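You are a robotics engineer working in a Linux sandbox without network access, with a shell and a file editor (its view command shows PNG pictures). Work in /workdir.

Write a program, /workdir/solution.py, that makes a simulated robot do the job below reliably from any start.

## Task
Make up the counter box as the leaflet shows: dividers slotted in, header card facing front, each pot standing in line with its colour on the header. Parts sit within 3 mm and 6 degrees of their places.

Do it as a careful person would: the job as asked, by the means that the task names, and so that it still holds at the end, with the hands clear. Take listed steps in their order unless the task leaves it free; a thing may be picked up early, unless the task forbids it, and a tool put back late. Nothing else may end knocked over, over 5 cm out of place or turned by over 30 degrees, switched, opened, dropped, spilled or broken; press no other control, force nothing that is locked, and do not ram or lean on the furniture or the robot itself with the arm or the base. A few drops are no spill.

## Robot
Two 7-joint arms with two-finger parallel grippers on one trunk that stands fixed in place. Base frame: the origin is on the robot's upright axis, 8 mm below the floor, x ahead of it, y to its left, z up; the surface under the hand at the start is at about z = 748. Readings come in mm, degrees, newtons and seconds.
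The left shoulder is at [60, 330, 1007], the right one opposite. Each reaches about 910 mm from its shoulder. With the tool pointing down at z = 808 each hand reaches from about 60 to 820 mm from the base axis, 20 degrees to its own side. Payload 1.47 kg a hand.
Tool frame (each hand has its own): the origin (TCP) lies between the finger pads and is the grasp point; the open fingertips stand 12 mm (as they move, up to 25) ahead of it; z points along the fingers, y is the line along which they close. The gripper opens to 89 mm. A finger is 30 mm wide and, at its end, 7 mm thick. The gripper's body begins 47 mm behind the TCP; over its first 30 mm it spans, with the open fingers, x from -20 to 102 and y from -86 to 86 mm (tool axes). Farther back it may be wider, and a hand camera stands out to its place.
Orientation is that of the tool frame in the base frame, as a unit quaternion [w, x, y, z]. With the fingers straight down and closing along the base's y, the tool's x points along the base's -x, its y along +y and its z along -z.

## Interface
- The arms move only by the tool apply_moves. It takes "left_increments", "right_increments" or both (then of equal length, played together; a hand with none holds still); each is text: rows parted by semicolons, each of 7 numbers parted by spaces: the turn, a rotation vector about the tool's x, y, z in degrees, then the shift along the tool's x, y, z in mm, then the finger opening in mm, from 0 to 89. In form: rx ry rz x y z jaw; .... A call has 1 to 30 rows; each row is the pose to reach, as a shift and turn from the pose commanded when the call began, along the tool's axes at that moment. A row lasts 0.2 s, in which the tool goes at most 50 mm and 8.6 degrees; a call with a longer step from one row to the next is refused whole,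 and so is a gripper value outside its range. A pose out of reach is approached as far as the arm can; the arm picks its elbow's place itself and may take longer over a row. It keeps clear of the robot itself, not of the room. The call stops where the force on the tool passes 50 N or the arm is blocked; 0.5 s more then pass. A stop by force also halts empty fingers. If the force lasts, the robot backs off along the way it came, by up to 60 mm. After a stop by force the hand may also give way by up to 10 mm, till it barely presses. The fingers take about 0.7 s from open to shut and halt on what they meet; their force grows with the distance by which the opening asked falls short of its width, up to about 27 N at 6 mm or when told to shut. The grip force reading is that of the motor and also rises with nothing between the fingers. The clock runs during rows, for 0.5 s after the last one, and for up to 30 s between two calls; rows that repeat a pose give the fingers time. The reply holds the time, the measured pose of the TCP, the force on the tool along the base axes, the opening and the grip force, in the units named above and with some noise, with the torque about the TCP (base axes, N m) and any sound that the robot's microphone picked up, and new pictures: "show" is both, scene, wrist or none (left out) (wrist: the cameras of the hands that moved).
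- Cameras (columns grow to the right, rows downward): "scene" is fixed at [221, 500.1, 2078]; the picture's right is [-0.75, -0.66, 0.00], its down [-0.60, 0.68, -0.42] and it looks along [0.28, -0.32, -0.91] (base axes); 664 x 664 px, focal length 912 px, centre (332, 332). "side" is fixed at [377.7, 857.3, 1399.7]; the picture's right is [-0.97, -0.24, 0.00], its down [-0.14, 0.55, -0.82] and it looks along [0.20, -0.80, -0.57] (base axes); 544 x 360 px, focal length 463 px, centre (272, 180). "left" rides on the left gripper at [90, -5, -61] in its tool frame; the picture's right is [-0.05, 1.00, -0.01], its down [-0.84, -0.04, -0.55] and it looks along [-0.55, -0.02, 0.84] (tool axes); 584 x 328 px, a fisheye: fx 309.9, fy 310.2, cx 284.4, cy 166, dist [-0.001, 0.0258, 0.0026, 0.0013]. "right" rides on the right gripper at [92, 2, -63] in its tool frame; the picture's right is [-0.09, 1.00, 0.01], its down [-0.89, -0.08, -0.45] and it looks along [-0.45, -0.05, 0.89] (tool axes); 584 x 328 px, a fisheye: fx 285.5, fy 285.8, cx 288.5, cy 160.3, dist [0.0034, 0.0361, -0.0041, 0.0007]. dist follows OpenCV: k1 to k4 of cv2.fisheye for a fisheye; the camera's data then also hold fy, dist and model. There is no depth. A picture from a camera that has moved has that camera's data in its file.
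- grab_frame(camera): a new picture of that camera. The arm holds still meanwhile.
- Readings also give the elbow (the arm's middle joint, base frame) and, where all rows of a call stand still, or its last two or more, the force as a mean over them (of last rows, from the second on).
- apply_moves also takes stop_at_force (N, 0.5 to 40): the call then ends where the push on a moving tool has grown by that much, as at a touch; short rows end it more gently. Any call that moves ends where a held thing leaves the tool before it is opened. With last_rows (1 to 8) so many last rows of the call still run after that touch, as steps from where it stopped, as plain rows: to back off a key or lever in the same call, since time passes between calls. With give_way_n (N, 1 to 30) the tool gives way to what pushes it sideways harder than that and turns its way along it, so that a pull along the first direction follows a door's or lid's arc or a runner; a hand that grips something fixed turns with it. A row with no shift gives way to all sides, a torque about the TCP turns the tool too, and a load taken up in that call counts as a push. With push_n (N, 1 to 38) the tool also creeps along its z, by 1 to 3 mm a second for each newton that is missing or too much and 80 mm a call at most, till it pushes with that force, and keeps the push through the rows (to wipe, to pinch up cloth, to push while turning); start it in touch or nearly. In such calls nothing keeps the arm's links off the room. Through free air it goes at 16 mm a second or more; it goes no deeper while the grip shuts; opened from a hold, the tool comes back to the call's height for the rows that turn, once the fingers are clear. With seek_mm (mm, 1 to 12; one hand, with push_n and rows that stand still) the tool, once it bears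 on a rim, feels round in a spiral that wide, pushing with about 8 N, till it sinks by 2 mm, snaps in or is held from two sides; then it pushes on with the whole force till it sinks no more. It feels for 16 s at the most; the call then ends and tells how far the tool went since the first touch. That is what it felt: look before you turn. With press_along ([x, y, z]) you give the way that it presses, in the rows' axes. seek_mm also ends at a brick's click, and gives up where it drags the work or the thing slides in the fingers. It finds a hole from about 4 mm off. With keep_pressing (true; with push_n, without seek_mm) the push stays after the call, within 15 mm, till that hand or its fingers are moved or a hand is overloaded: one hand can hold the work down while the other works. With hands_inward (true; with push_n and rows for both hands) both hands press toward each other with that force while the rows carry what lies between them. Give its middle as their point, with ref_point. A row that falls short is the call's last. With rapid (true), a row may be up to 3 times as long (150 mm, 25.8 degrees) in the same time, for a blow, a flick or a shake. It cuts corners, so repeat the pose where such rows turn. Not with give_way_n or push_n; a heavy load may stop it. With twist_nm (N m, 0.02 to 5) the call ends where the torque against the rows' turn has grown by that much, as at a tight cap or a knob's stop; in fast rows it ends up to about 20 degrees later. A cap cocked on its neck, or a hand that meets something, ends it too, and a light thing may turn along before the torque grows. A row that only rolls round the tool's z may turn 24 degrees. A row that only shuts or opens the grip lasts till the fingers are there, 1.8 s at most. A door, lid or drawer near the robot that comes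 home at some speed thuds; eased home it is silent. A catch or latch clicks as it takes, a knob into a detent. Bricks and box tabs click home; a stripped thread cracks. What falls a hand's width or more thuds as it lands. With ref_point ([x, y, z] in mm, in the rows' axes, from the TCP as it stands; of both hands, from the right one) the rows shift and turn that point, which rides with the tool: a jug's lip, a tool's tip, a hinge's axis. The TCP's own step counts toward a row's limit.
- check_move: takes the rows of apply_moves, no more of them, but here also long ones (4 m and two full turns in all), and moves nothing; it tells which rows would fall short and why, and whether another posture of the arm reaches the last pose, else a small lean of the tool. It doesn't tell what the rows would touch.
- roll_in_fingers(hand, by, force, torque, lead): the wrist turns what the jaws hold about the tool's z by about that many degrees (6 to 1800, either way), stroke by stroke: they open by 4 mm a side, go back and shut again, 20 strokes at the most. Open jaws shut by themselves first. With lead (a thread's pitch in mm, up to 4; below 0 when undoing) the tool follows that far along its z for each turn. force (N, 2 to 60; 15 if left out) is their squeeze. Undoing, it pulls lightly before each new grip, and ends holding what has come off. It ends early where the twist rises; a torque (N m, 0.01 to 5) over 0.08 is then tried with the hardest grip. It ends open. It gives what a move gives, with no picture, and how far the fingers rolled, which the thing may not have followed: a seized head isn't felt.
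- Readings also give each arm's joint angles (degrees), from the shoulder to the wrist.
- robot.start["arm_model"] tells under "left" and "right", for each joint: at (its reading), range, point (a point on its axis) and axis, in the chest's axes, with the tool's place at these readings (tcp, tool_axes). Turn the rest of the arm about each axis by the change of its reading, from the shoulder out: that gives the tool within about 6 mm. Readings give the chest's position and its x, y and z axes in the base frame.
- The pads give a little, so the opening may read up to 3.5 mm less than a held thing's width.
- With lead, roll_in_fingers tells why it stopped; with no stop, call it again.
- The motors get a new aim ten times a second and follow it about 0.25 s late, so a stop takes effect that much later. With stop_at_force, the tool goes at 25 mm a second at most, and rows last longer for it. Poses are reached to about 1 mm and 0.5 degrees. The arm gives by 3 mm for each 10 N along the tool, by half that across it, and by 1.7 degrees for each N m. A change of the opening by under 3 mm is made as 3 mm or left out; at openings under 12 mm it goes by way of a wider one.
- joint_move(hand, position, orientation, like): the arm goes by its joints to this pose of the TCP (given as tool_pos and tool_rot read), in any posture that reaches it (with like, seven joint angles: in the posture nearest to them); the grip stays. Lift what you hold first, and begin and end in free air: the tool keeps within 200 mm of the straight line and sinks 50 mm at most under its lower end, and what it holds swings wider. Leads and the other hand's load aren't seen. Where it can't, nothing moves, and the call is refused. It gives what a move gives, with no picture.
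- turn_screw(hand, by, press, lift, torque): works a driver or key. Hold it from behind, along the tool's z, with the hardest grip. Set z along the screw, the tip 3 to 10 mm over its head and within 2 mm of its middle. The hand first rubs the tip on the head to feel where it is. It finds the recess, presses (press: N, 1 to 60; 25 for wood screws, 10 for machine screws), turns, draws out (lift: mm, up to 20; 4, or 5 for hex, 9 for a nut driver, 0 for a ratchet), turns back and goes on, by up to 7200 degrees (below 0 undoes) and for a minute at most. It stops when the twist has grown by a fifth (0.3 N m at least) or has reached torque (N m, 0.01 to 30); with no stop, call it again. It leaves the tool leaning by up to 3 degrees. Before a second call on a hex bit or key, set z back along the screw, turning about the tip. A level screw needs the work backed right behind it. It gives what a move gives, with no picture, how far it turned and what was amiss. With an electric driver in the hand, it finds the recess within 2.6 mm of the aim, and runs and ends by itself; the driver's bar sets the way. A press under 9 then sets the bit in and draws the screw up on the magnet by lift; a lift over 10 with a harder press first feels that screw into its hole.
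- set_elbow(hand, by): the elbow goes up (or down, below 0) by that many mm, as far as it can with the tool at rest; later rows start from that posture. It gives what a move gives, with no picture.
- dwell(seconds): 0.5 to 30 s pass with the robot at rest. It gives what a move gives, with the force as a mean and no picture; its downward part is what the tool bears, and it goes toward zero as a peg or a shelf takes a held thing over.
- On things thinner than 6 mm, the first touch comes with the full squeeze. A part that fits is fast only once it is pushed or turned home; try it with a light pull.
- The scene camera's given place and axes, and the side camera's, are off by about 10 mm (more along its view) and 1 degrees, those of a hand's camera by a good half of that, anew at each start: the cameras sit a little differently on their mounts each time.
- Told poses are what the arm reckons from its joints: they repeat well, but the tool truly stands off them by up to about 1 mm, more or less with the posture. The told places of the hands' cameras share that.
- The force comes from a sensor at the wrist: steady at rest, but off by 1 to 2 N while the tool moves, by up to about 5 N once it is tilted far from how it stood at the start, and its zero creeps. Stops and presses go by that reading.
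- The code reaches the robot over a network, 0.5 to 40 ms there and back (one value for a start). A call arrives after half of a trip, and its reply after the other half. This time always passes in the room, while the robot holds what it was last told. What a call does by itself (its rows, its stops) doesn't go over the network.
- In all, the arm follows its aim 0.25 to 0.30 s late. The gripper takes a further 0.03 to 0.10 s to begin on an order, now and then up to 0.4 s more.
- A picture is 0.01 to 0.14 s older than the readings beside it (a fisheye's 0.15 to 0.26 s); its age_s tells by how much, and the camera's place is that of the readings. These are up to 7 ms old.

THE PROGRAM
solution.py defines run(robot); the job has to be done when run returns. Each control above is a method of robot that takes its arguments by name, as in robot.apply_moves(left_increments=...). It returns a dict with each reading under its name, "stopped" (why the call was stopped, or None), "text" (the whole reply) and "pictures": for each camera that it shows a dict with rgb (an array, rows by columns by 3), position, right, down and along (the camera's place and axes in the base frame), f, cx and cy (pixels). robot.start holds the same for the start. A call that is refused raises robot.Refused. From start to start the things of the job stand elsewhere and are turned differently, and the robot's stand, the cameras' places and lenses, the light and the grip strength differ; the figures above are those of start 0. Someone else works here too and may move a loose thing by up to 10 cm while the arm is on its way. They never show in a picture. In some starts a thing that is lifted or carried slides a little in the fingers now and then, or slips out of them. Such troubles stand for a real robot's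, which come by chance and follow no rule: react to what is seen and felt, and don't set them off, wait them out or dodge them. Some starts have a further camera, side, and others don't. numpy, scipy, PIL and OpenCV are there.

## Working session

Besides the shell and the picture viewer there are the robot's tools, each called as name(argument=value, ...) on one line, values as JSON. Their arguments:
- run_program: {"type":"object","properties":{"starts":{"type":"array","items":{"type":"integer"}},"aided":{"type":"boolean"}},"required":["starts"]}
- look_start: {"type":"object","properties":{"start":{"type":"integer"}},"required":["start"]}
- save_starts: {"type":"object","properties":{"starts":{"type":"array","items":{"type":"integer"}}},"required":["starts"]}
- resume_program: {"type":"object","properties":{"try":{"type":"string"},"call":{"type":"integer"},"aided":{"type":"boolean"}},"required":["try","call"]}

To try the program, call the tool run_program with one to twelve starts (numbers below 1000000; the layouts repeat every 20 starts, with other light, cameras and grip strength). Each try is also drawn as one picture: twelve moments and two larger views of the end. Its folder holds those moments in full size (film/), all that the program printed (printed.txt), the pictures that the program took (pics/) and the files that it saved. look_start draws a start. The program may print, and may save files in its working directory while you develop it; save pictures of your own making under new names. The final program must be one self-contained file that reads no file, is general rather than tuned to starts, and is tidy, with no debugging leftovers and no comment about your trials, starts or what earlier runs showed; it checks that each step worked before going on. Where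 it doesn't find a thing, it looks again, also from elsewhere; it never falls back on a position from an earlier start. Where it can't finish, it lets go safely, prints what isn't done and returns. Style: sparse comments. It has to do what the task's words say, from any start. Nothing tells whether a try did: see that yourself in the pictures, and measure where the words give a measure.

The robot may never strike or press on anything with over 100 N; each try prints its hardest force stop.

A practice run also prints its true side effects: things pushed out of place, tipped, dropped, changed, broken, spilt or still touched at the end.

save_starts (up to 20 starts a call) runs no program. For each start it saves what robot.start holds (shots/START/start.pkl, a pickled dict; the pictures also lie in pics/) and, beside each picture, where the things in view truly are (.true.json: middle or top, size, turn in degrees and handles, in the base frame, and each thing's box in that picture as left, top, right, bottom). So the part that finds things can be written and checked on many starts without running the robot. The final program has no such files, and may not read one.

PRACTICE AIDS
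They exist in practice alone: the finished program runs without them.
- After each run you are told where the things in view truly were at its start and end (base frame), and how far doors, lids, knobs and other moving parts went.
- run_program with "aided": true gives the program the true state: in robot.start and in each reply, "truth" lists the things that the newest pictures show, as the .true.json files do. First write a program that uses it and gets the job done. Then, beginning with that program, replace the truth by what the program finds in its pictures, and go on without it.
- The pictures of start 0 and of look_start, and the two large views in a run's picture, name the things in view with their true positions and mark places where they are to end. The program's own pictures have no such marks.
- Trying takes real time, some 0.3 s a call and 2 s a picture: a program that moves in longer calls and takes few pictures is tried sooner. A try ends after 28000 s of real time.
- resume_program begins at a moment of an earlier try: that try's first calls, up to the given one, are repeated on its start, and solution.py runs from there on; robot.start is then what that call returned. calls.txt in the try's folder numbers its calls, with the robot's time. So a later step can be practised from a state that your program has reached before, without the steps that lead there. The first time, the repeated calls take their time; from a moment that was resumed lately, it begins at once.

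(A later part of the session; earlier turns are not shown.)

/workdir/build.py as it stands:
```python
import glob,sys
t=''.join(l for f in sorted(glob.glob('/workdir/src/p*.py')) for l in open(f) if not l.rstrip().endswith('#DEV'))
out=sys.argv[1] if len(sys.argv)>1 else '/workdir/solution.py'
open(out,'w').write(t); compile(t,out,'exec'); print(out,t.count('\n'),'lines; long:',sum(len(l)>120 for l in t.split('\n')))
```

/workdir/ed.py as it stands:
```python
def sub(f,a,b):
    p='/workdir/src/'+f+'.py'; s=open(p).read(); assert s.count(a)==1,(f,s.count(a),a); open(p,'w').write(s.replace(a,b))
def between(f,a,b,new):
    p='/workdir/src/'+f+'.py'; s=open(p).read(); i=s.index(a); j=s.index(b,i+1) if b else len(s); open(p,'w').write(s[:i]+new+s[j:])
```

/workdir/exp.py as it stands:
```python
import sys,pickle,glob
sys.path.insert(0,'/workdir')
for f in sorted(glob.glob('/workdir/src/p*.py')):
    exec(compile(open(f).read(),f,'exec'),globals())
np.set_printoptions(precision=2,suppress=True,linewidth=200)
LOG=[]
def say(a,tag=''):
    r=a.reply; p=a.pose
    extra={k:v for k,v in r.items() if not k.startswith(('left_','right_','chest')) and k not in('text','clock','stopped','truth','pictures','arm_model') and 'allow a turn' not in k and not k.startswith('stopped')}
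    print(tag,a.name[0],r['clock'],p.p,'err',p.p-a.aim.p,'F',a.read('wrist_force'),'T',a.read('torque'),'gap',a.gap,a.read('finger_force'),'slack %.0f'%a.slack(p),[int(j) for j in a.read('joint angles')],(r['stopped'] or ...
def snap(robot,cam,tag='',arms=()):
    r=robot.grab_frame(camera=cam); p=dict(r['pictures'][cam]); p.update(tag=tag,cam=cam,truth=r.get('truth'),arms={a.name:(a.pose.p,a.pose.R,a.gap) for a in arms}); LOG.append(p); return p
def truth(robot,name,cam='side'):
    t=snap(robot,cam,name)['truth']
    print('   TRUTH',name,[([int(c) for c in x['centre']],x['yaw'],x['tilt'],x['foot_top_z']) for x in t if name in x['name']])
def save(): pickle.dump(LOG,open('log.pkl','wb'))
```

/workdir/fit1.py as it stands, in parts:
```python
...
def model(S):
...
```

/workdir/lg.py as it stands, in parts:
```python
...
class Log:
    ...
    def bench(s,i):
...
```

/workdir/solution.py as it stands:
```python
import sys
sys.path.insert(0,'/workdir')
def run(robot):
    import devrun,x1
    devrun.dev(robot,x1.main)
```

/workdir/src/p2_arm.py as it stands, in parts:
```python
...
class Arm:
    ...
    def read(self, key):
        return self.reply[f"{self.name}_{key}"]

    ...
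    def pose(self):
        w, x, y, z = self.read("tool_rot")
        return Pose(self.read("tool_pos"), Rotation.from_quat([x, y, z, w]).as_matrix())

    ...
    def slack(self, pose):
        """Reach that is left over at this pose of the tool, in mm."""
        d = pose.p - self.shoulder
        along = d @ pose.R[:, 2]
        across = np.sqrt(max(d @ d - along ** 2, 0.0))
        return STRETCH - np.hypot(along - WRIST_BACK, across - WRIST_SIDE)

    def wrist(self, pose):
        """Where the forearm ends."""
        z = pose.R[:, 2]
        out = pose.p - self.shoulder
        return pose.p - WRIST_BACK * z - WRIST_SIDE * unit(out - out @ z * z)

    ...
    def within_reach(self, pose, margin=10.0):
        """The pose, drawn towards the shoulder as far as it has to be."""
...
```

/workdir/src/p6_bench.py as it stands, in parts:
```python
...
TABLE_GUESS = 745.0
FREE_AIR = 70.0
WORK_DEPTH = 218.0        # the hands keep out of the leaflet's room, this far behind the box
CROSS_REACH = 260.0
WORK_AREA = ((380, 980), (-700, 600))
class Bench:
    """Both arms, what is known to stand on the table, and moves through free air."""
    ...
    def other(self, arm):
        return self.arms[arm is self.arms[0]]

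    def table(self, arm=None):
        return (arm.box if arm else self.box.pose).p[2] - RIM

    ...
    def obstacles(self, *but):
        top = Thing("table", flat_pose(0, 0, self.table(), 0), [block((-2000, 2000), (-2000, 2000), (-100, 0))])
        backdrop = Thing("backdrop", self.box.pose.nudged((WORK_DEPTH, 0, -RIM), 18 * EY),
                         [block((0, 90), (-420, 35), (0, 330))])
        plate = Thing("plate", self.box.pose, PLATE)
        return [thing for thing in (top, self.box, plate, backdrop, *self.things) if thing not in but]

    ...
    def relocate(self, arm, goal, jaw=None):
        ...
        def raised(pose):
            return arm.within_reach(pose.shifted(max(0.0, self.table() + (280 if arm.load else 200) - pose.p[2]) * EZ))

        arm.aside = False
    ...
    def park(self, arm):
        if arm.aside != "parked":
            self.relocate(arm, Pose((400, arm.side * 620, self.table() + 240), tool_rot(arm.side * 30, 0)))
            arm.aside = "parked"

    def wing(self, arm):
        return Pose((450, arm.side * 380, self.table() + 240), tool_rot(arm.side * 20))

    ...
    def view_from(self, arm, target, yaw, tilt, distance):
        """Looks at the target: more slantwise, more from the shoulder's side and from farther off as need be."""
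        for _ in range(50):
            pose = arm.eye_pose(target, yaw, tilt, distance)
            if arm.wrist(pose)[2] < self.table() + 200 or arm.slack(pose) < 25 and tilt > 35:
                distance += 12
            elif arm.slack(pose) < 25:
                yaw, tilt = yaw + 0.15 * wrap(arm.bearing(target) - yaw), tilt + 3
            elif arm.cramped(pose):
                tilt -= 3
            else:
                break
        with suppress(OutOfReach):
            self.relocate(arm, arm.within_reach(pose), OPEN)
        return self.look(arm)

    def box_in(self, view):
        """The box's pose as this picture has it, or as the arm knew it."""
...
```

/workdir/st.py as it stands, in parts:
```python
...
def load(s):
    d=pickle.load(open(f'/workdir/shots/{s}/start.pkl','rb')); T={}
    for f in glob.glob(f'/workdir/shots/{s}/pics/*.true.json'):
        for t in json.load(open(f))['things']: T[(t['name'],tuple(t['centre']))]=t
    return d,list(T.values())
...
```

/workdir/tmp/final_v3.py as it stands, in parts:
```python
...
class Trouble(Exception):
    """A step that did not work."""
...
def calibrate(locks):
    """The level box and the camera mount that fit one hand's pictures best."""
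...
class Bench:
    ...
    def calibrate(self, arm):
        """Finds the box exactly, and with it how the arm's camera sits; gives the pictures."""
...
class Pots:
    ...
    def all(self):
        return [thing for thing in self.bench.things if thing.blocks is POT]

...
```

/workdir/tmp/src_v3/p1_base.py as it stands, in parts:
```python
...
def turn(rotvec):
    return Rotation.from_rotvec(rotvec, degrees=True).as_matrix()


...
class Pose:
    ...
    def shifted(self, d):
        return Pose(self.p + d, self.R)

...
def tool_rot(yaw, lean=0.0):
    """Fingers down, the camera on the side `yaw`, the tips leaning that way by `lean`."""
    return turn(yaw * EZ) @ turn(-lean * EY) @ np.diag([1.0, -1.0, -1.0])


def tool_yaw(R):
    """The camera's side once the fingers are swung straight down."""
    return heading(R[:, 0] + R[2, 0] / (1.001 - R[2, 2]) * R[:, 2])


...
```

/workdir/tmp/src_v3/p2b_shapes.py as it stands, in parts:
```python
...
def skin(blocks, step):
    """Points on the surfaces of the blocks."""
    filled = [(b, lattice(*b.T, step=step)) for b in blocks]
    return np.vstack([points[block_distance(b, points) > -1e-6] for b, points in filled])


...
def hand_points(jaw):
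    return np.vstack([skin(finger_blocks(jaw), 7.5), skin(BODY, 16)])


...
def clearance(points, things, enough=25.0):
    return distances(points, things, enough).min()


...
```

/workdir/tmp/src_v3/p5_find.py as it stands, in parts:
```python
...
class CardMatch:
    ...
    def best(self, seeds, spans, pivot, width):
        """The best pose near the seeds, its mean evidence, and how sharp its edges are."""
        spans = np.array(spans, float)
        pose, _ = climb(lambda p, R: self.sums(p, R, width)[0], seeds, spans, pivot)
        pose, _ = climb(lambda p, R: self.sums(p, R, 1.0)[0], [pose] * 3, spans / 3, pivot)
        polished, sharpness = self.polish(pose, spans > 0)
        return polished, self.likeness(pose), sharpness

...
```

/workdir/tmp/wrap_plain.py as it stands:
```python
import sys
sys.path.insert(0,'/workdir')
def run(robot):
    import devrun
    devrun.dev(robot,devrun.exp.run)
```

View /workdir/runs/042_start336/film.png

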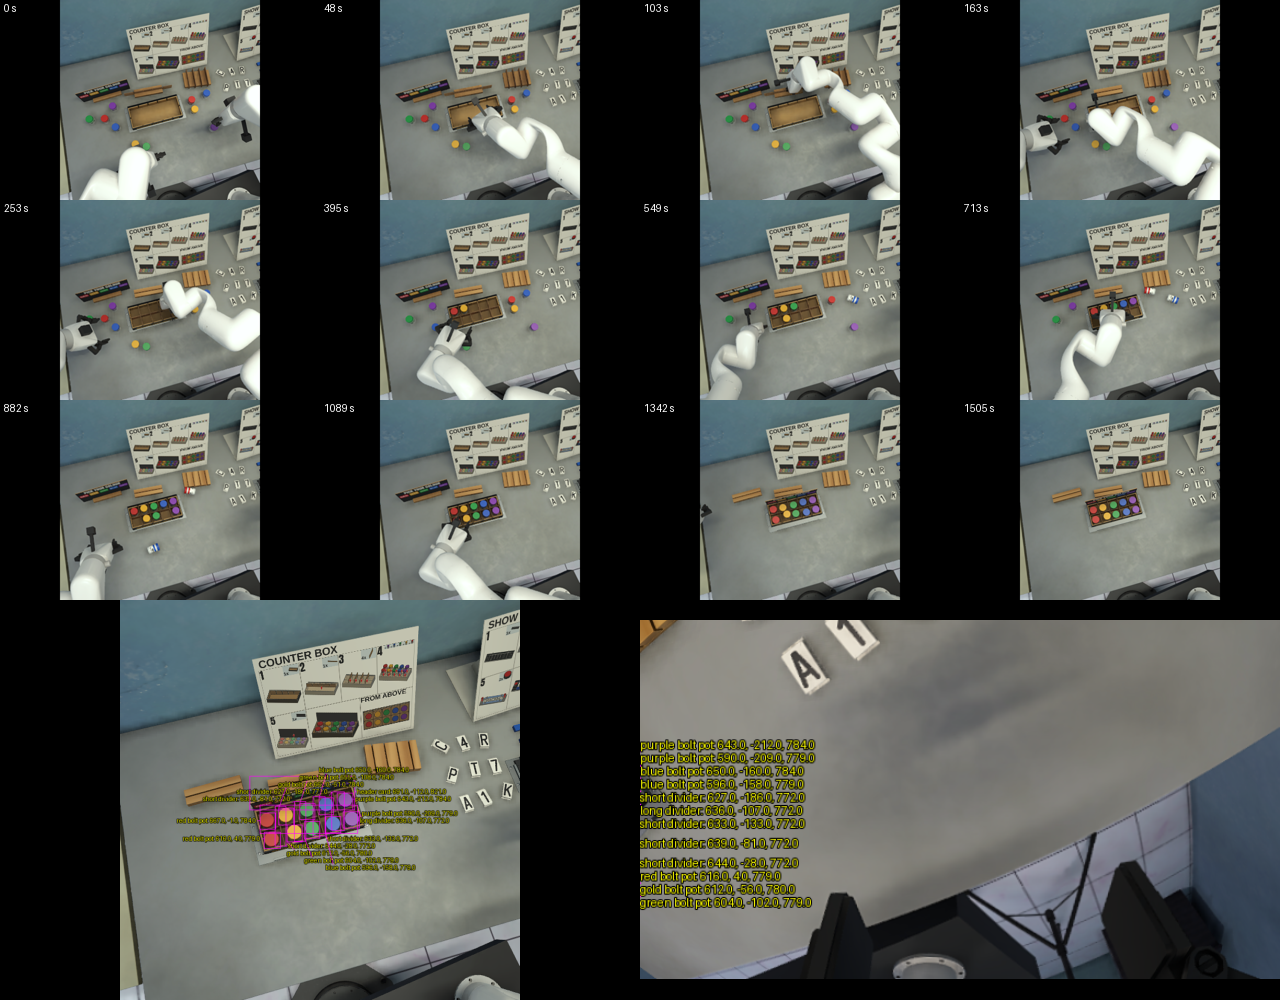

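```bash
cd /workdir && n=$(grep -n "plan header" runs/042_start336/out.txt | head -1 | cut -d: -f1); sed -n "$n,+75p" runs/042_start336/out.txt | grep -v "TRUE new \(red\|gold\|green\|blue\|purple\|short\)" | cut -c1-230
```

```text
   plan header card right 7.5 off -40.0 lean 20.0 tip 24 42 [61, 35, 35, 41]
   pic 165 sight r call 777 t 1105.9 [81, 53, -55, 92, 47, 3, 1]
      rack header card 0.99 0.59
   plan header card right 7.5 off -40.0 lean 20.0 tip 24 42 [60, 35, 34, 41]
   pic 166 take r call 780 t 1110.5 [16, 52, 16, 70, -41, 15, -36]
      hover 0.47 [0.   0.25 0.  ] -0.1
   drawn r t 1118.9 F [-0.1, -0.4, 0.1] gap 2.7 slack 41 [11, 55, 30, 62, -28, 37, -49] 
   pic 167 slot_in r call 789 t 1126.4 [-21, 35, 43, 80, -5, 64, -67]
      lock right (87, array([ 0.53,  0.73, -0.16]), array([ 0.08, -0.06,  0.05]))
   pic 168 watch l call 790 t 1123.8 [37, 0, -1, 133, 50, 12, 118]
      lock left (56, array([-0.53,  0.3 ,  0.11]), array([0.26, 0.17, 0.07]))
      measure 1 0.31 [-0.17 -0.   -0.62] [ 0.    0.16 -0.  ]
   inserted 0 0.4 r t 1136.7 F [-0.3, -0.7, 6.3] gap 3.0 slack 102 [-21, 40, 40, 88, -7, 53, -68] 
   pic 169 watch l call 801 t 1123.8 [37, 0, -1, 133, 50, 12, 118]
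      lock left (56, array([-0.63,  0.13,  0.19]), array([ 0.25, -0.08,  0.01]))
      seated 0.63 [-0.  -0.  -0.5] 0.1
   pic 170 views_round r call 806 t 1150.1 [80, 37, -37, 97, -40, 63, 118]
   TRUE new long divider [ 589. -100.  804.] yaw 84.0 tilt 57 [793.0, 816.0] in box [-31.   1.  14.]
   TRUE new header card [586. -99. 878.] yaw -96.0 tilt 58 [843.0, 913.0] in box [-34.   2.  88.]
   pic 171 views_round r call 810 t 1154.9 [-7, 4, 31, 128, -22, 19, 29]
   TRUE new long divider [ 633. -105.  772.] yaw 84.0 tilt 5 [753.0, 791.0] in box [ 13.   1. -18.]
   TRUE new header card [ 688. -111.  821.] yaw -96.0 tilt 7 [759.0, 883.0] in box [68.  1. 31.]
   pic 172 views_round r call 813 t 1159.7 [-62, 27, 63, 125, 54, 40, -120]
      lock right None
      lock right (71, array([0.38, 0.31, 6.88]), array([ 0.09, -0.88, -0.  ]))
      lock right None
      placed red pot [7.01 4.92 0.  ] [7.01 7.01 0.  ]
      placed red pot [4.11 3.24 0.  ] [4.75 3.1  0.  ]
      placed gold pot [5.97 4.22 0.  ] [6.89 7.01 0.  ]
      placed gold pot
TROUBLE the gold pot is not seen standing in its cell
   pic 173 views_round r call 817 t 1167.2 [80, 36, -35, 96, -40, 66, 117]
   pic 174 views_round r call 821 t 1171.7 [20, 1, 3, 127, -15, 22, 24]
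   pic 175 views_round r call 824 t 1176.6 [-29, 12, 24, 124, 69, 56, -126]
   pic 176 overview r call 828 t 1183.0 [37, 4, -37, 128, -63, -3, 64]
   pic 177 overview r call 831 t 1186.7 [-34, -8, 25, 135, 25, 13, -25]
   pic 178 overview r call 834 t 1189.4 [2, -36, 0, 151, -2, 35, 4]
   pic 179 views_round l call 839 t 1196.0 [-26, 33, 50, 109, 51, 34, -108]
   pic 180 views_round l call 843 t 1201.5 [25, 20, 16, 101, -24, 34, 34]
   pic 181 views_round l call 846 t 1205.0 [90, 47, -37, 82, -38, 62, 109]
   pic 182 overview l call 850 t 1208.8 [43, 18, -20, 109, -45, 9, 59]
   pic 183 overview l call 853 t 1212.0 [-21, 5, 31, 119, -20, 18, 22]
   pic 184 overview l call 856 t 1214.8 [23, -17, 0, 135, -12, 35, 23]
      match red 4 [(3718, 0.8), (4142, 0.93)] [680.   4. 767.] 29
      match red 4 [(4010, 0.91), (4244, 0.96)] [612.   7. 782.] 7
      match red 4 [(3718, 0.8), (4116, 0.93)] [679.   8. 765.] 30
      match red 4 [(3718, 0.8), (4062, 0.89)] [673.   2. 786.] 24
      match red 4 [(0, 0.0), (699, 0.5)] [ 877. -236.  811.] 57
```

```bash
cd /workdir && cat devrun.py | head -120; cat lg.py
```

```text
import sys,traceback,contextlib,zlib
sys.path.insert(0,'/workdir')
import exp
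from exp import *
def say(a,tag=''):
    r=a.reply; print(tag,a.name[0],'t',r['clock'],'F',a.read('wrist_force'),'gap',a.gap,'slack %.0f'%a.slack(a.pose),[int(j) for j in a.read('joint angles')],(r['stopped'] or '')[:70])
exp.say=say
class Spy:
    """counts calls, reports stops and sounds"""
    def __init__(s,robot): s._r=robot; s.n=0; s.start=robot.start; s.Refused=robot.Refused; s.truth=None
    def __getattr__(s,k):
        f=getattr(s._r,k)
        def g(**kw):
            s.n+=1; r=f(**kw); s.truth=r.get('truth') or s.truth
            st=r.get('stopped') or ''
            odd={k:v for k,v in r.items() if not k.startswith(('left_','right_','chest','stopped')) and k not in('stops so far','taken','text','clock','truth','pictures','arm_model','every row is in reach') and 'allow a turn' not in k}
            if (st and 'as much as was asked' not in st) or odd: print('   ## call',s.n,k,r.get('clock'),st[:160],str(odd)[:240])
            return r
        return g
SEEN=[]
def watch(b,T):
    """prints true changes: held things against the believed hold, and things that stand somewhere new"""
    for t in T:
        c=np.array(t['centre']); held=False
        for a in b.arms:
            if a.load and a.load.name.split()[0]==t['name'].split()[0]:
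                h=POT_HEIGHT if a.load.blocks is POT else a.load.kind.height
                P=a.pose@a.hold; d=P.inv()(c)-h/2*EZ
                if np.linalg.norm(d)<17:
                    held=True
                    if np.linalg.norm(d)>2.6 or t['tilt']>1: print('   TRUE hold',t['name'],d.round(1),'tilt',t['tilt'])
        if held: continue
        same=[u for u in SEEN if u['name']==t['name']]
        if not any(np.linalg.norm(c-u['centre'])<2.5 and abs(u['tilt']-t['tilt'])<2 for u in same):
            l=b.box.pose.inv()(c)
            if b.arms[1].box and len(same)>=(4 if 'short' in t['name'] else 2 if 'pot' in t['name'] else 1) and (np.any(np.abs(l[:2])>(66,135)) or t['tilt']>2 or t['foot_top_z'][0]>b.table()+10):
                print('   TRUE new',t['name'],c,'yaw',t['yaw'],'tilt',t['tilt'],t['foot_top_z'],'in box',l.round())
            SEEN.append(t)
def score(robot):
    T={}
    for cam in('scene',):
        for t in robot.grab_frame(camera=cam).get('truth') or []: T[t['name'],tuple(t['centre'])]=t
    T=list(T.values()); S=[t for t in T if 'short' in t['name']]; Lg=[t for t in T if 'long' in t['name']]
    if not Lg: return ''
    from score import judge
    return judge(T)
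def look(self,arm):
    r=self.robot.grab_frame(camera=arm.name); p=dict(r['pictures'][arm.name]); fr=sys._getframe(1)
    tag=fr.f_code.co_name; tag=fr.f_back.f_code.co_name if tag=='view_from' else tag
    q=dict(p); q['rgb']=cv2.imencode('.png',p['rgb'])[1]
    q.update(tag=tag,cam=arm.name,call=self.robot.n,truth=r.get('truth'),arms={a.name:(a.pose.p,a.pose.R,a.gap) for a in self.arms},mount=arm.mount.copy(),box=arm.box and (arm.box.p,arm.box.R),
      things=[(t.name,t.pose.p,t.pose.R) for t in self.things],hold={a.name:(a.hold.p,a.hold.R) for a in self.arms if a.load},joints=arm.read('joint angles'))
    print('   pic',len(LOG),tag,arm.name[0],'call',self.robot.n,'t',arm.reply['clock'],[int(j) for j in q['joints']]); LOG.append(q)
    if r.get('truth'): watch(self,r['truth'])
    return View(p,arm)
Bench.look=look
def dev(robot,main):
    with open('out.txt','w',buffering=1) as f:
      with contextlib.redirect_stdout(f):
        try: main(Spy(robot)); end='END ok'
        except BaseException as e: traceback.print_exc(file=f); end='END '+repr(e)[:200]
        end+=' '+score(robot); print(end)
    print(end)
    LOG.append(dict(tag='meta',cam='',start=dict(robot.start))); save()
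from st import *
import time,types
class FR:
    def __init__(s,d): s.start=d
def load_log(run):
    L=pickle.load(open(f'/workdir/runs/{run}/log.pkl','rb')); meta=L[-1]; rb=FR(meta['start'])
    arms={h:Arm(rb,h) for h in('left','right')}
    V=[]
    for p in L[:-1]:
        if p['cam'] in arms:
            a=arms[p['cam']]; pp,R,g=p['arms'][a.name]; q=Rotation.from_matrix(R).as_quat()
            a.reply={f'{a.name}_tool_pos':pp,f'{a.name}_tool_rot':[q[3],*q[:3]],f'{a.name}_finger_gap':g}
            v=View(p,a)
        else: v=View(p)
        v.tag=p['tag']; v.cam=p['cam']; v.log=p; V.append(v)
    return V,arms,meta
def draw(v,pts,scale=2,col=(255,0,255),im=None,uv=False):
    if im is None: im=cv2.resize(v.rgb[...,::-1].astype(np.uint8),None,fx=scale,fy=scale,interpolation=cv2.INTER_CUBIC)
    for u in (pts if uv else v.project(pts)):
        if np.abs(u).max()<2000: cv2.circle(im,tuple(np.rint(((u+.5)*scale-.5)*16).astype(int)),14,col,-1,cv2.LINE_AA,4)
    return im
def crop(v,pts,pts2=None,size=440):
    uv=v.project(pts); c=(uv.min(0)+uv.max(0))/2; sc=int(np.clip(size/(np.ptp(uv,axis=0).max()+25),1,6)); im=draw(v,pts,sc)
    if pts2 is not None: draw(v,pts2,sc,(0,255,0),im)
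    return cv2.getRectSubPix(im,(size,size*2//3),tuple(c*sc))
def sheet(ims,n=2,name='tmp/a.png'):
    h=max(i.shape[0] for i in ims); w=max(i.shape[1] for i in ims)
    ims=[np.pad(i,((0,h-i.shape[0]),(0,w-i.shape[1]),(0,0))) for i in ims]; ims+=[ims[0]*0]*(-len(ims)%n)
    cv2.imwrite('/workdir/'+name,np.vstack([np.hstack(ims[i:i+n]) for i in range(0,len(ims),n)]))

KINDS={k.name:k for k in(LONG,SHORT,HEADER)}
class Log:
    def __init__(s,run):
        s.L=pickle.load(open((glob.glob(f'/workdir/runs/{run}/log.pkl') or glob.glob(f'/workdir/runs/{run}*/log.pkl'))[0],'rb')); s.start=s.L[-1]['start']
    def __len__(s): return len(s.L)-1
    def bench(s,i):
        p=dict(s.L[i]); p['rgb']=cv2.imdecode(p['rgb'],1); b=Bench(FR(s.start))
        for a in b.arms:
            pp,R,g=p['arms'][a.name]; q=Rotation.from_matrix(R).as_quat()
            a.reply={f'{a.name}_tool_pos':pp,f'{a.name}_tool_rot':[q[3],*q[:3]],f'{a.name}_finger_gap':g}
            if a.name in p['hold']: a.hold=Pose(*p['hold'][a.name])
            later=[q for q in s.L[i:-1] if q['cam']==a.name and q['box']] or [q for q in s.L[:-1] if q['cam']==a.name and q['box']]
            a.board=.37
            if later: a.mount=later[0]['mount']; a.box=b.box.pose=Pose(*later[0]['box'])
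            if a.name==p['cam']: arm=a
        for n,pp,R in p['things']:
            if n in KINDS: b.things.append(Thing(n,Pose(pp,R),[KINDS[n].block],KINDS[n]))
            elif n=='rack':
                k=[HEADER,SHORT,LONG][sum(t.name=='rack' for t in b.things)]; b.things.append(Thing(n,Pose(pp,R),rack_bars(k)))
            elif 'pot' in n: b.things.append(Thing(n,Pose(pp,R),POT,n.split()[0]))
        v=View(p,arm); v.tag=p['tag']; v.truth=p['truth']
        return b,v
    def view(s,i): return s.bench(i)[1]
    def img(s,i,scale=1.5):
        v=s.view(i); im=draw(v,np.zeros((0,3)),scale); cv2.putText(im,f'{i} {v.tag} {v.arm.name}',(3,14),0,.5,(0,255,255)); return im
if __name__=='__main__':
    L=Log(sys.argv[1]); ids=[int(i) for i in sys.argv[2:]]; sheet([L.img(i,1.4 if len(ids)<7 else 1) for i in ids],2 if len(ids)<7 else 3)
```

```bash
cd /workdir && sed -n '800,815p' runs/042_start336/calls.txt | cut -c1-260; python lg.py 042_start336 169 170 171 172; python - <<'E'
from lg import *
L=Log('042_start336')
for i in (169,170,171,172):
    b,v=L.bench(i); a=b.arms[1]; print(i,a.pose.p.round(),a.pose.R[:,2].round(2),round(tool_yaw(a.pose.R)),'box',b.box.pose.p.round(),b.table())
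E
```

```text
800 1140.0 s grab_frame
801 1143.4 s joint_move
802 1144.6 s apply_moves
803 1148.9 s joint_move
804 1150.1 s apply_moves
805 1150.1 s grab_frame
806 1150.9 s apply_moves
807 1153.7 s joint_move
808 1154.9 s apply_moves
809 1154.9 s grab_frame
810 1158.5 s joint_move
811 1159.7 s apply_moves
812 1159.7 s grab_frame
813 1160.7 s apply_moves
814 1166.1 s joint_move
815 1167.2 s apply_moves
169 [ 674. -159.  938.] [ 0.03  0.34 -0.94] 84 box [ 620. -104.  790.] 741.9395703630688
170 [555. -17. 907.] [ 0.58 -0.61 -0.53] -48 box [ 620. -104.  790.] 741.9395703630688
171 [ 573. -103.  942.] [ 0.48  0.11 -0.87] 13 box [ 620. -104.  790.] 741.9395703630688
172 [ 577. -207.  902.] [ 0.24  0.81 -0.53] 73 box [ 620. -104.  790.] 741.9395703630688
```

View /workdir/tmp/a.png

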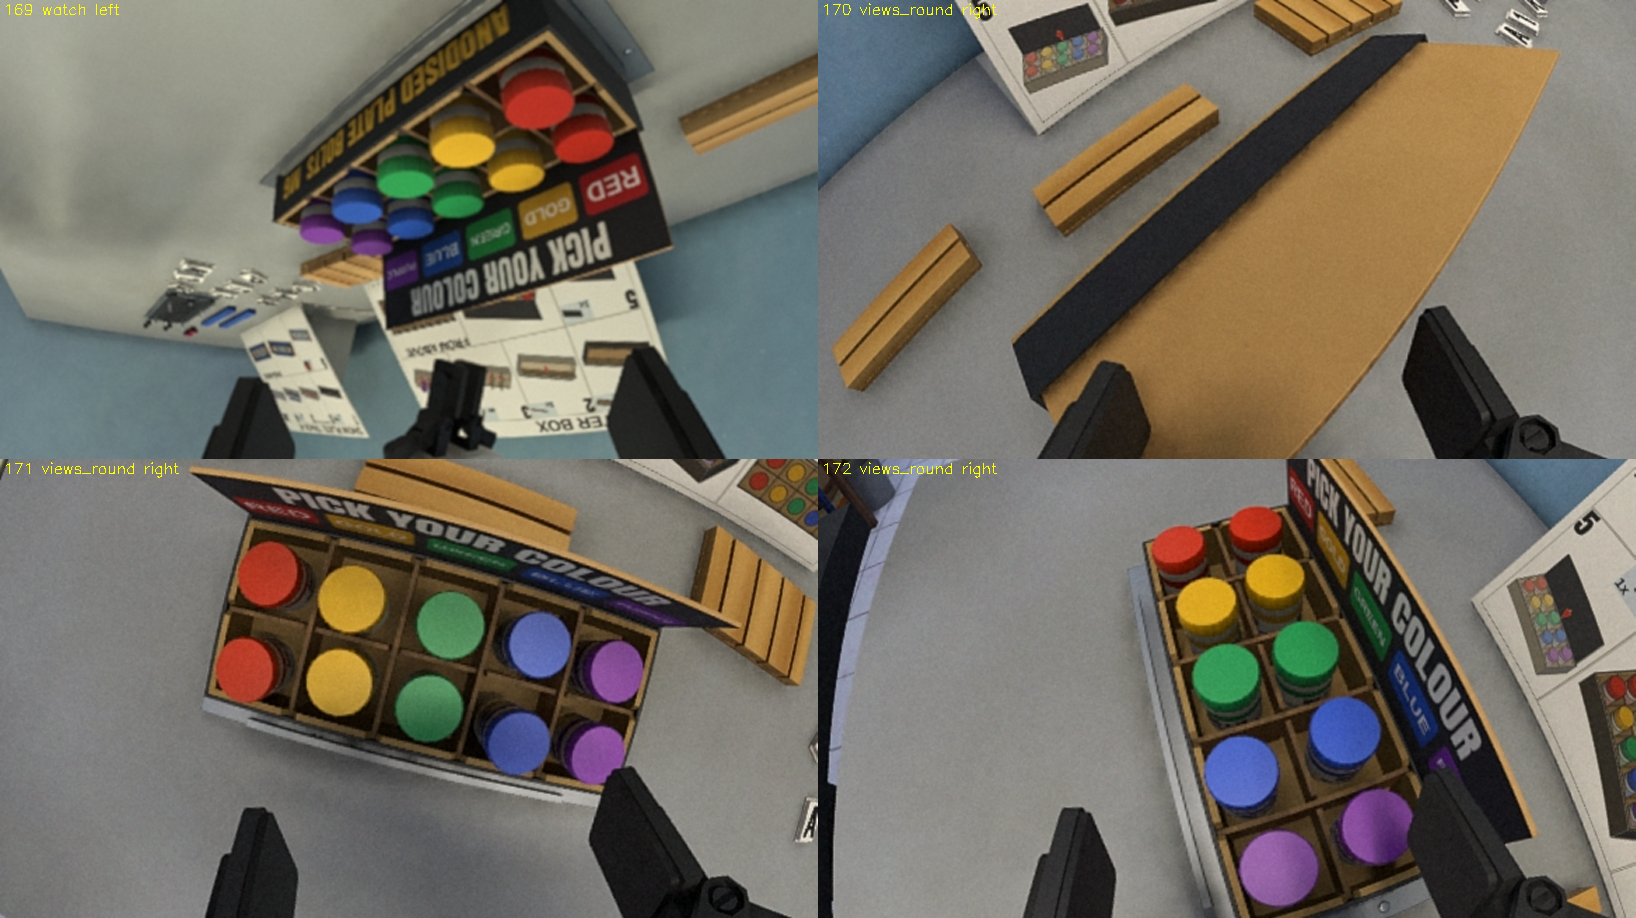

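```bash
cd /workdir && cat >> devrun.py <<'E'
def fk(model,chest,q):
    T=Pose()
    for at,p,ax,a in zip(model['at'],model['point'],model['axis'],q):
        T=T@Pose(p)@Pose(R=turn(np.array(ax)*(a-at)))@Pose(-np.array(p))
    return Pose(chest)@T@Pose(model['tcp'],np.array(model['tool_axes']).T)
BENCH=[]
_binit=Bench.__init__
def binit(s,robot): _binit(s,robot); BENCH[:]=[s]
Bench.__init__=binit
_swing=Arm.swing
def swing(a,goal):
    q0=np.array(a.read('joint angles')); p0=a.pose; ok=_swing(a,goal); q1=np.array(a.read('joint angles')); b=BENCH[0]
    st=a.robot.start; P=[fk(st['arm_model'][a.name],st['chest position'],q0+(q1-q0)*t) for t in np.linspace(0,1,17)]
    pts=hand_points(round(a.gap))[::3]
    if a.load: pts=np.vstack([pts,a.hold(skin(a.load.blocks,20))])
    W=np.vstack([p(pts) for p in P]); best=min((clearance(W,[t],150),t.name) for t in [*b.obstacles(a.load),b.other(a).hand])
    print('   SWING',a.name[0],'room %.0f'%best[0],best[1].split()[0],'low %.0f'%(W[:,2].min()-b.table()),'sink %.0f'%(min(p0.p[2],goal.p[2])-min(p.p[2] for p in P)),'load' if a.load else '',sys._getframe(2).f_code.co_name,sys._getframe(3).f_code.co_name)
    return ok
Arm.swing=swing
E
python - <<'E'
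from lg import *
import devrun
L=Log('042_start336'); st=L.start; m=st['arm_model']['right']
print(m.keys())
q0=np.array([-21,35,43,80,-5,64,-67.]); q1=np.array(L.L[170]['joints'])
for t in np.linspace(0,1,9):
    P=devrun.fk(m,st['chest position'],q0+(q1-q0)*t); print(P.p.round(),P.R[:,2].round(2))
E
sed -n 1,155p src/p2b_shapes.py
```

```text
dict_keys(['at', 'range', 'point', 'axis', 'slides', 'tcp', 'tool_axes'])
[ 680. -155.  981.] [ 0.06  0.34 -0.94]
[ 656. -124.  923.] [-0.    0.18 -0.98]
[ 632. -102.  878.] [-0.02  0.   -1.  ]
[610. -88. 848.] [ 0.   -0.17 -0.98]
[592. -77. 831.] [ 0.07 -0.33 -0.94]
[580. -68. 830.] [ 0.18 -0.47 -0.87]
[572. -56. 843.] [ 0.3  -0.56 -0.77]
[565. -39. 869.] [ 0.44 -0.61 -0.66]
[555. -17. 907.] [ 0.58 -0.61 -0.53]


# ---------------------------------------------------------------- shapes

# Box frame: middle of the liner's rim, x to the back, y to the left.
RIM, DEPTH, PITCH, ROW = 48.3, 41.7, 53.0, 26.5
LINER_IN, LINER_OUT = np.array([51.4, 130.6]), np.array([55.7, 134.9])
CHANNEL = 60.0
POT_RADIUS, POT_HEIGHT = 19.0, 58.0
RACK_HEIGHT, RACK_FLOOR = 18.0, 6.0
PATCH_WIDTH, PATCH_LOW, PATCH_HIGH = 47.0, 56.0, 87.0
HUES = {"red": 2.0, "gold": 41.0, "green": 133.0, "blue": 222.0, "purple": 278.0}


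@dataclass(frozen=True)
class Kind:
    """A card. Its frame lies in the middle of its lower edge, x along it, z up."""
    name: str
    length: float
    height: float
    rack: tuple
    slots: tuple = (0.0,)
    notches: tuple = ()
    notched: tuple = (0.0, 0.0)

    @property
    def pinch(self):
        return 18.0 if self is SHORT else 21.0

    @property
    def flips(self):
        """The ways round in which it may sit."""
        return [Pose()] if self is HEADER else [Pose(), flat_pose(0, 0, 0, 180)]

    @property
    def middle(self):
        return self.height / 2 * EZ

    @property
    def block(self):
        return block((-self.length / 2, self.length / 2), (-1.5, 1.5), (0, self.height))


LONG = Kind("long divider", 269.0, 38.0, (80.0, 22.0), notches=(-79.5, -26.5, 26.5, 79.5), notched=(19.0, 38.0))
SHORT = Kind("short divider", 110.0, 38.0, (45.0, 76.0), (-54.0, -18.0, 18.0, 54.0), (0.0,), (0.0, 19.0))
HEADER = Kind("header card", 268.0, 125.0, (80.0, 22.0))


def block(x, y, z):
    return np.sort(np.array([x, y, z], float).T, axis=0)


def rack_block(kind):
    return block((-kind.rack[0], kind.rack[0]), (-kind.rack[1], kind.rack[1]),
                 (-RACK_FLOOR, RACK_HEIGHT - RACK_FLOOR))


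def rack_bars(kind):
    """The rack as the bars between its slots."""
    cuts = [-kind.rack[1], *(slot + side for slot in kind.slots for side in (-2, 2)), kind.rack[1]]
    return [block(rack_block(kind)[:, 0], y, rack_block(kind)[:, 2]) for y in zip(cuts[::2], cuts[1::2])]


def lattice(*ranges, step):
    axes = [np.linspace(lo, hi, int(np.ceil((hi - lo) / step)) + 1) for lo, hi in ranges]
    return np.stack(np.meshgrid(*axes, indexing="ij"), -1).reshape(-1, len(ranges))


def corners(b):
    return np.array(list(itertools.product(*b.T)))


def block_distance(b, points):
    d = np.maximum(b[0] - points, points - b[1])
    return np.linalg.norm(np.maximum(d, 0), axis=-1) + np.minimum(d.max(-1), 0)


def finger_blocks(jaw):
    tip, half = tip_depth(jaw), jaw / 2
    return [block(x, (s * y0, s * y1), z) for s in (-1, 1) for x, y0, y1, z in (
        ((-15, 15), half, half + 7, (tip - 10, tip)),
        ((-15, 15), half, half + 13, (tip - 44, tip - 10)),
        ((-15, 15), half, half + 28, (tip - 60, tip - 44)),
        ((-8, 8), half, half + 47, (tip - 90, tip - 60)))]


POT = [block((-a, a), (-b, b), (0, POT_HEIGHT)) for a, b in ((19, 8), (15, 15), (8, 19))]
BOX = [block((-60, 66), (-139, 139), (-RIM, -DEPTH)),
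       block((-60, -LINER_IN[0]), (-139, 139), (-RIM, 0)), block((LINER_IN[0], 66), (-139, 139), (-RIM, 0)),
       block((-60, 66), (-139, -LINER_IN[1]), (-RIM, 0)), block((-60, 66), (LINER_IN[1], 139), (-RIM, 0))]
PLATE = [block(x, (s * 139, s * y), (-RIM, height - RIM)) for s in (-1, 1)
         for x, y, height in (((-65, 72), 160, 3), ((-38, 44), 156, 5.5), ((-42, 47), 145, 12))]
LINER_SEAMS = [block((-x, x), (-y, y), (z - 1, z)) for (x, y), z in ((LINER_OUT, 0), (LINER_IN, -DEPTH))]
BODY = [block((-38, 38), (-57, 57), (-160, -47)), block((-63, -38), (-23, 23), (-121, -81)),
        block((68, 112), (-22, 22), (-100, -52)), block((38, 68), (-10, 10), (-130, -90)),
        block((-50, 50), (-50, 50), (-270, -160))]


def skin(blocks, step):
    """Points on the surfaces of the blocks."""
    filled = [(b, lattice(*b.T, step=step)) for b in blocks]
    return np.vstack([points[block_distance(b, points) > -1e-6] for b, points in filled])


@lru_cache(maxsize=None)
def hand_points(jaw):
    return np.vstack([skin(finger_blocks(jaw), 7.5), skin(BODY, 16)])


@dataclass(eq=False)
class Thing:
    """A rigid thing: blocks in the frame `pose`."""
    name: str
    pose: Pose
    blocks: list
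    kind: object = None


def distances(points, things, enough=25.0):
    """From each point to the nearest of the things, up to `enough`."""
    least = np.full(np.shape(points)[:-1], float(enough))
    for thing in things:
        local, bounds = thing.pose.inv()(points), np.vstack(thing.blocks)
        near = np.all((local > bounds.min(0) - enough) & (local < bounds.max(0) + enough), axis=-1)
        if near.any():
            least[near] = np.min([least[near], *(block_distance(b, local[near]) for b in thing.blocks)], axis=0)
    return least


def clearance(points, things, enough=25.0):
    return distances(points, things, enough).min()


def blocked(eye, points, blocks):
    """Whether the line of sight to each point passes through one of the blocks."""
    hit = np.zeros(len(points), bool)
    d = points - eye
    d = np.where(np.abs(d) < 1e-6, 1e-6, d)
    for b in blocks:
        t = np.sort(((b + [[0.1], [-0.1]] - eye)[:, None] / d), axis=0)
        hit |= (t[0].max(1) < np.minimum(t[1].min(1), 1.0)) & (t[1].min(1) > 0)
    return hit


def segment(a, b, step):
    """Rows of point and direction along an edge."""
    a, b = np.array(a, float), np.array(b, float)
    count = max(1, round(np.linalg.norm(b - a) / step))
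    points = a + np.outer((np.arange(count) + 0.5) / count, b - a)
    return np.hstack([points, np.tile(unit(b - a), (count, 1))])


def block_edges(b, step):
    return np.vstack([segment(p, q, step) for p, q in itertools.combinations(corners(b), 2)
                      if np.count_nonzero(p != q) == 1 and np.abs(p - q).max() > 4])
```

```bash
cd /workdir && n=$(grep -n "call 1003" runs/042_start336/out.txt | head -1 | cut -d: -f1); sed -n "$((n-14)),$((n+25))p" runs/042_start336/out.txt | grep -v "TRUE new \(red\|gold\|green\|blue\|purple\|short\)" | cut -c1-230; python - <<'E'
from lg import *
L=Log('042_start336'); n=len(L)
for i in range(n-4,n):
    b,v=L.bench(i); a=v.arm; print(i,v.tag,a.name,a.pose.p.round(),a.pose.R[:,2].round(2),round(tool_yaw(a.pose.R)))
print([(t.name,t.pose.p.round(),round(t.pose.tilt)) for t in b.things])
E
```

```text
   TRUE new header card [ 695. -113.  820.] yaw -97.0 tilt 3 [757.0, 883.0] in box [75. -0. 30.]
      match green 3 [(2587, 0.63), (2490, 0.73)] [ 654. -111.  778.] 0
   pic 219 views_round r call 996 t 1488.8 [74, 53, -37, 81, -32, 61, 112]
   pic 220 views_round r call 1000 t 1493.7 [1, 21, 25, 115, -42, 19, 45]
   ## call 1003 apply_moves 1499.7 stopped in row 4 (right hand): the force on the tool passed its limit at 73 N (the readings are from after the stop); the commanded pose is now the measured one {}
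TROUBLE the right arm was stopped on its way: stopped in row 4 (right hand): the force on the tool passed its limit at 73 N (the readings are from after the stop); the commanded pose is now the measured one
Traceback (most recent call last):
  File "/workdir/src/pz_main.py", line 79, in run
    self.persist(*steps[0][1:])
    ~~~~~~~~~~~~^^^^^^^^^^^^^^^
  File "/workdir/src/pz_main.py", line 52, in persist
    raise mishap
  File "/workdir/src/pz_main.py", line 48, in persist
    return step()
  File "/workdir/src/p9_pots.py", line 196, in fill
    self.advance()
    ~~~~~~~~~~~~^^
  File "/workdir/src/p9_pots.py", line 189, in advance
    if not any(map(self.rescue, astray or left)) and not any(map(self.make_room, astray or left)):
                                                         ~~~^^^^^^^^^^^^^^^^^^^^^^^^^^^^^^^^^^^^^
  File "/workdir/src/p9_pots.py", line 181, in make_room
    return any(map(self.rescue, sorted(near, key=distance)))
  File "/workdir/src/p9_pots.py", line 146, in rescue
    views = bench.views_round(bench.arms[int(middle[1] < 0)], middle, 210)
  File "/workdir/src/p6_bench.py", line 237, in views_round
    return [self.view_from(arm, target, 0.6 * arm.bearing(target) + turned, tilt, distance)
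            ~~~~~~~~~~~~~~^^^^^^^^^^^^^^^^^^^^^^^^^^^^^^^^^^^^^^^^^^^^^^^^^^^^^^^^^^^^^^^^^
  File "/workdir/src/p6_bench.py", line 177, in view_from
    self.relocate(arm, arm.within_reach(pose), OPEN)
    ~~~~~~~~~~~~~^^^^^^^^^^^^^^^^^^^^^^^^^^^^^^^^^^^
217 views_round right [ 611. -109.  895.] [ 0.48  0.1  -0.87] 12
218 views_round right [ 629. -195.  883.] [ 0.31  0.79 -0.53] 75
219 views_round right [605.  21. 855.] [ 0.59 -0.6  -0.54] -45
220 views_round right [617. -53. 889.] [ 0.48  0.13 -0.87] 15
[('rack', array([821., 109., 748.]), 0), ('header card', array([ 680., -110.,  748.]), 0), ('rack', array([ 724., -398.,  748.]), 0), ('short divider', array([629., -25., 748.]), 0), ('short divider', array([623., -78., 748.]), 0), ('short divider', array([ 618., -130.,  749.]), 0), ('short divider', array([ 611., -183.,  748.]), 0), ('rack', array([ 754., -114.,  748.]), 0), ('long divider', array([ 620., -104.,  748.]), 0), ('red pot', array([615.,   5., 749.]), 0), ('red pot', array([669.,  -5., 749.]), 0), ('gold pot', array([663., -51., 749.]), 0), ('green pot', array([ 654., -111.,  749.]), 0), ('green pot', array([ 614., -101.,  751.]), 9), ('blue pot', array([ 652., -160.,  749.]), 0), ('blue pot', array([ 593., -158.,  749.]), 0), ('purple pot', array([ 643., -213.,  749.]), 0), ('purple pot', array([ 589., -208.,  749.]), 0)]
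```

```bash
cd /workdir && python - <<'E'
from ed import sub
sub('p6_bench','''FREE_AIR = 70.0
''','''FREE_AIR = 70.0
SWING_HEIGHT = 255.0      # a swing by the joints sags, and must still clear the header
''')
sub('p6_bench','''            return arm.within_reach(pose.shifted(max(0.0, self.table() + (280 if arm.load else 200) - pose.p[2]) * EZ))
''','''            level = self.table() + SWING_HEIGHT + 30 * bool(arm.load)
            return arm.within_reach(pose.shifted(max(0.0, level - pose.p[2]) * EZ))
''')
sub('p6_bench','Pose((400, arm.side * 620, self.table() + 240), tool_rot(arm.side * 30, 0)))','Pose((400, arm.side * 620, self.table() + SWING_HEIGHT), tool_rot(arm.side * 30)))')
sub('p6_bench','Pose((450, arm.side * 380, self.table() + 240)','Pose((450, arm.side * 380, self.table() + SWING_HEIGHT)')
sub('p6_bench','''            if arm.wrist(pose)[2] < self.table() + 200 or arm.slack(pose) < 25 and tilt > 35:
''','''            near = clearance(pose(hand_points(OPEN)), self.obstacles()) < 25
            if near or arm.wrist(pose)[2] < self.table() + 200 or arm.slack(pose) < 25 and tilt > 35:
''')
E
cat > t54.py <<'E'
# do the survey's views round the box lock?  and would the new clearance rule change natural views?
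from lg import *
import io,contextlib
for run in sorted(glob.glob('runs/042_*')+glob.glob('runs/038_*')):
    L=Log(run[5:]); out=[]; near=[]
    i=0
    while i<len(L)-3:
        tags=[L.L[i+k]['tag'] for k in range(4)]
        if tags==['views_round']*3+['overview']:
            s=''
            for k in range(3):
                b,v=L.bench(i+k)
                with contextlib.redirect_stdout(io.StringIO()): s+='+-'[b.box_in(v) is v.arm.box]
            out.append(s)
        if tags[0] in('views_round','overview','sight','calibrate'):
            b,v=L.bench(i); a=v.arm; c=min((clearance(a.pose(hand_points(OPEN)),[t],40),t.name) for t in b.obstacles())
            if c[0]<30: near.append((i,tags[0],round(c[0]),c[1]))
        i+=1
    print(run,*out,near)
E
python t54.py
```

```text
runs/038_start326 +++ +++ +++ +++ +++ +++ +++ +++ +++ +++ [(126, 'views_round', 22, 'gold pot'), (131, 'views_round', 26, 'purple pot'), (144, 'views_round', 10, 'red pot')]
runs/038_start327 +++ +++ +++ +++ +++ +++ +++ +++ +++ +++ +++ +++ [(47, 'views_round', 30, 'gold pot')]
runs/038_start328 +++ +++ +++ +++ +++ +++ +++ +++ +++ +++ +++ +++ +++ +++ +++ +++ +++ +++ []
runs/038_start329 +++ +++ +++ +++ +++ +++ +++ +++ +++ +++ [(39, 'views_round', 29, 'gold pot'), (133, 'views_round', 12, 'gold pot'), (135, 'views_round', 27, 'box')]
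runs/038_start330 +++ +++ +++ +++ +++ +++ +++ +++ +++ +++ [(95, 'views_round', 28, 'red pot'), (140, 'views_round', 12, 'red pot')]
runs/038_start331 +++ +++ +++ +++ +++ +++ +++ +++ +++ +++ +++ +++ +++ +++ [(141, 'views_round', 28, 'red pot'), (143, 'views_round', 28, 'blue pot')]
runs/038_start332 +++ +++ +++ +++ +++ +++ +++ +++ +++ +++ []
runs/038_start339 +++ +++ +++ +++ +++ +++ +++ +++ +++ +++ [(148, 'views_round', 22, 'red pot')]
runs/042_start328 +++ +++ +++ +++ +++ +++ +++ +++ +++ +++ +++ +++ +++ +++ []
runs/042_start329 +++ +++ +++ +++ +++ +++ +++ +++ +++ +++ +++ +++ [(41, 'views_round', 29, 'blue pot')]
runs/042_start333 +++ +++ +++ +++ +++ +++ +++ +++ +++ +++ [(134, 'views_round', 8, 'red pot')]
runs/042_start334 +++ +++ +++ +++ +++ +++ +++ +++ +++ +++ +++ +++ [(158, 'views_round', 29, 'purple pot')]
runs/042_start335 +++ +++ +++ +++ +++ +++ +++ +++ +++ +++ +++ +++ +++ +++ [(131, 'views_round', 12, 'red pot')]
runs/042_start336 +++ +++ +++ +++ +++ +++ +++ +++ +++ +++ +++ +++ --- --- --- --- [(149, 'views_round', 19, 'purple pot'), (187, 'views_round', 13, 'header card')]
```

```bash
cd /workdir && python - <<'E'
from ed import sub
sub('pz_main','views += bench.views_round(arm, bench.box.pose.p, 270) if arm.box else bench.calibrate(arm)','views += bench.check_box(arm) if arm.box else bench.calibrate(arm)')
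sub('p6_bench','''    def views_round(self, arm,''','''    def check_box(self, arm):
        """Makes sure that the box still sits on its plate; gives the pictures."""
        views = self.views_round(arm, self.box.pose.p, 270)
        if all(self.box_in(view) is arm.box for view in views):
            raise Trouble("the box is no longer in its place")
        return views

    def views_round(self, arm,''')
E
python build.py tmp/final_v3.py; cp tmp/wrap_plain.py solution.py
```

```text
tmp/final_v3.py 2569 lines; long: 0
```

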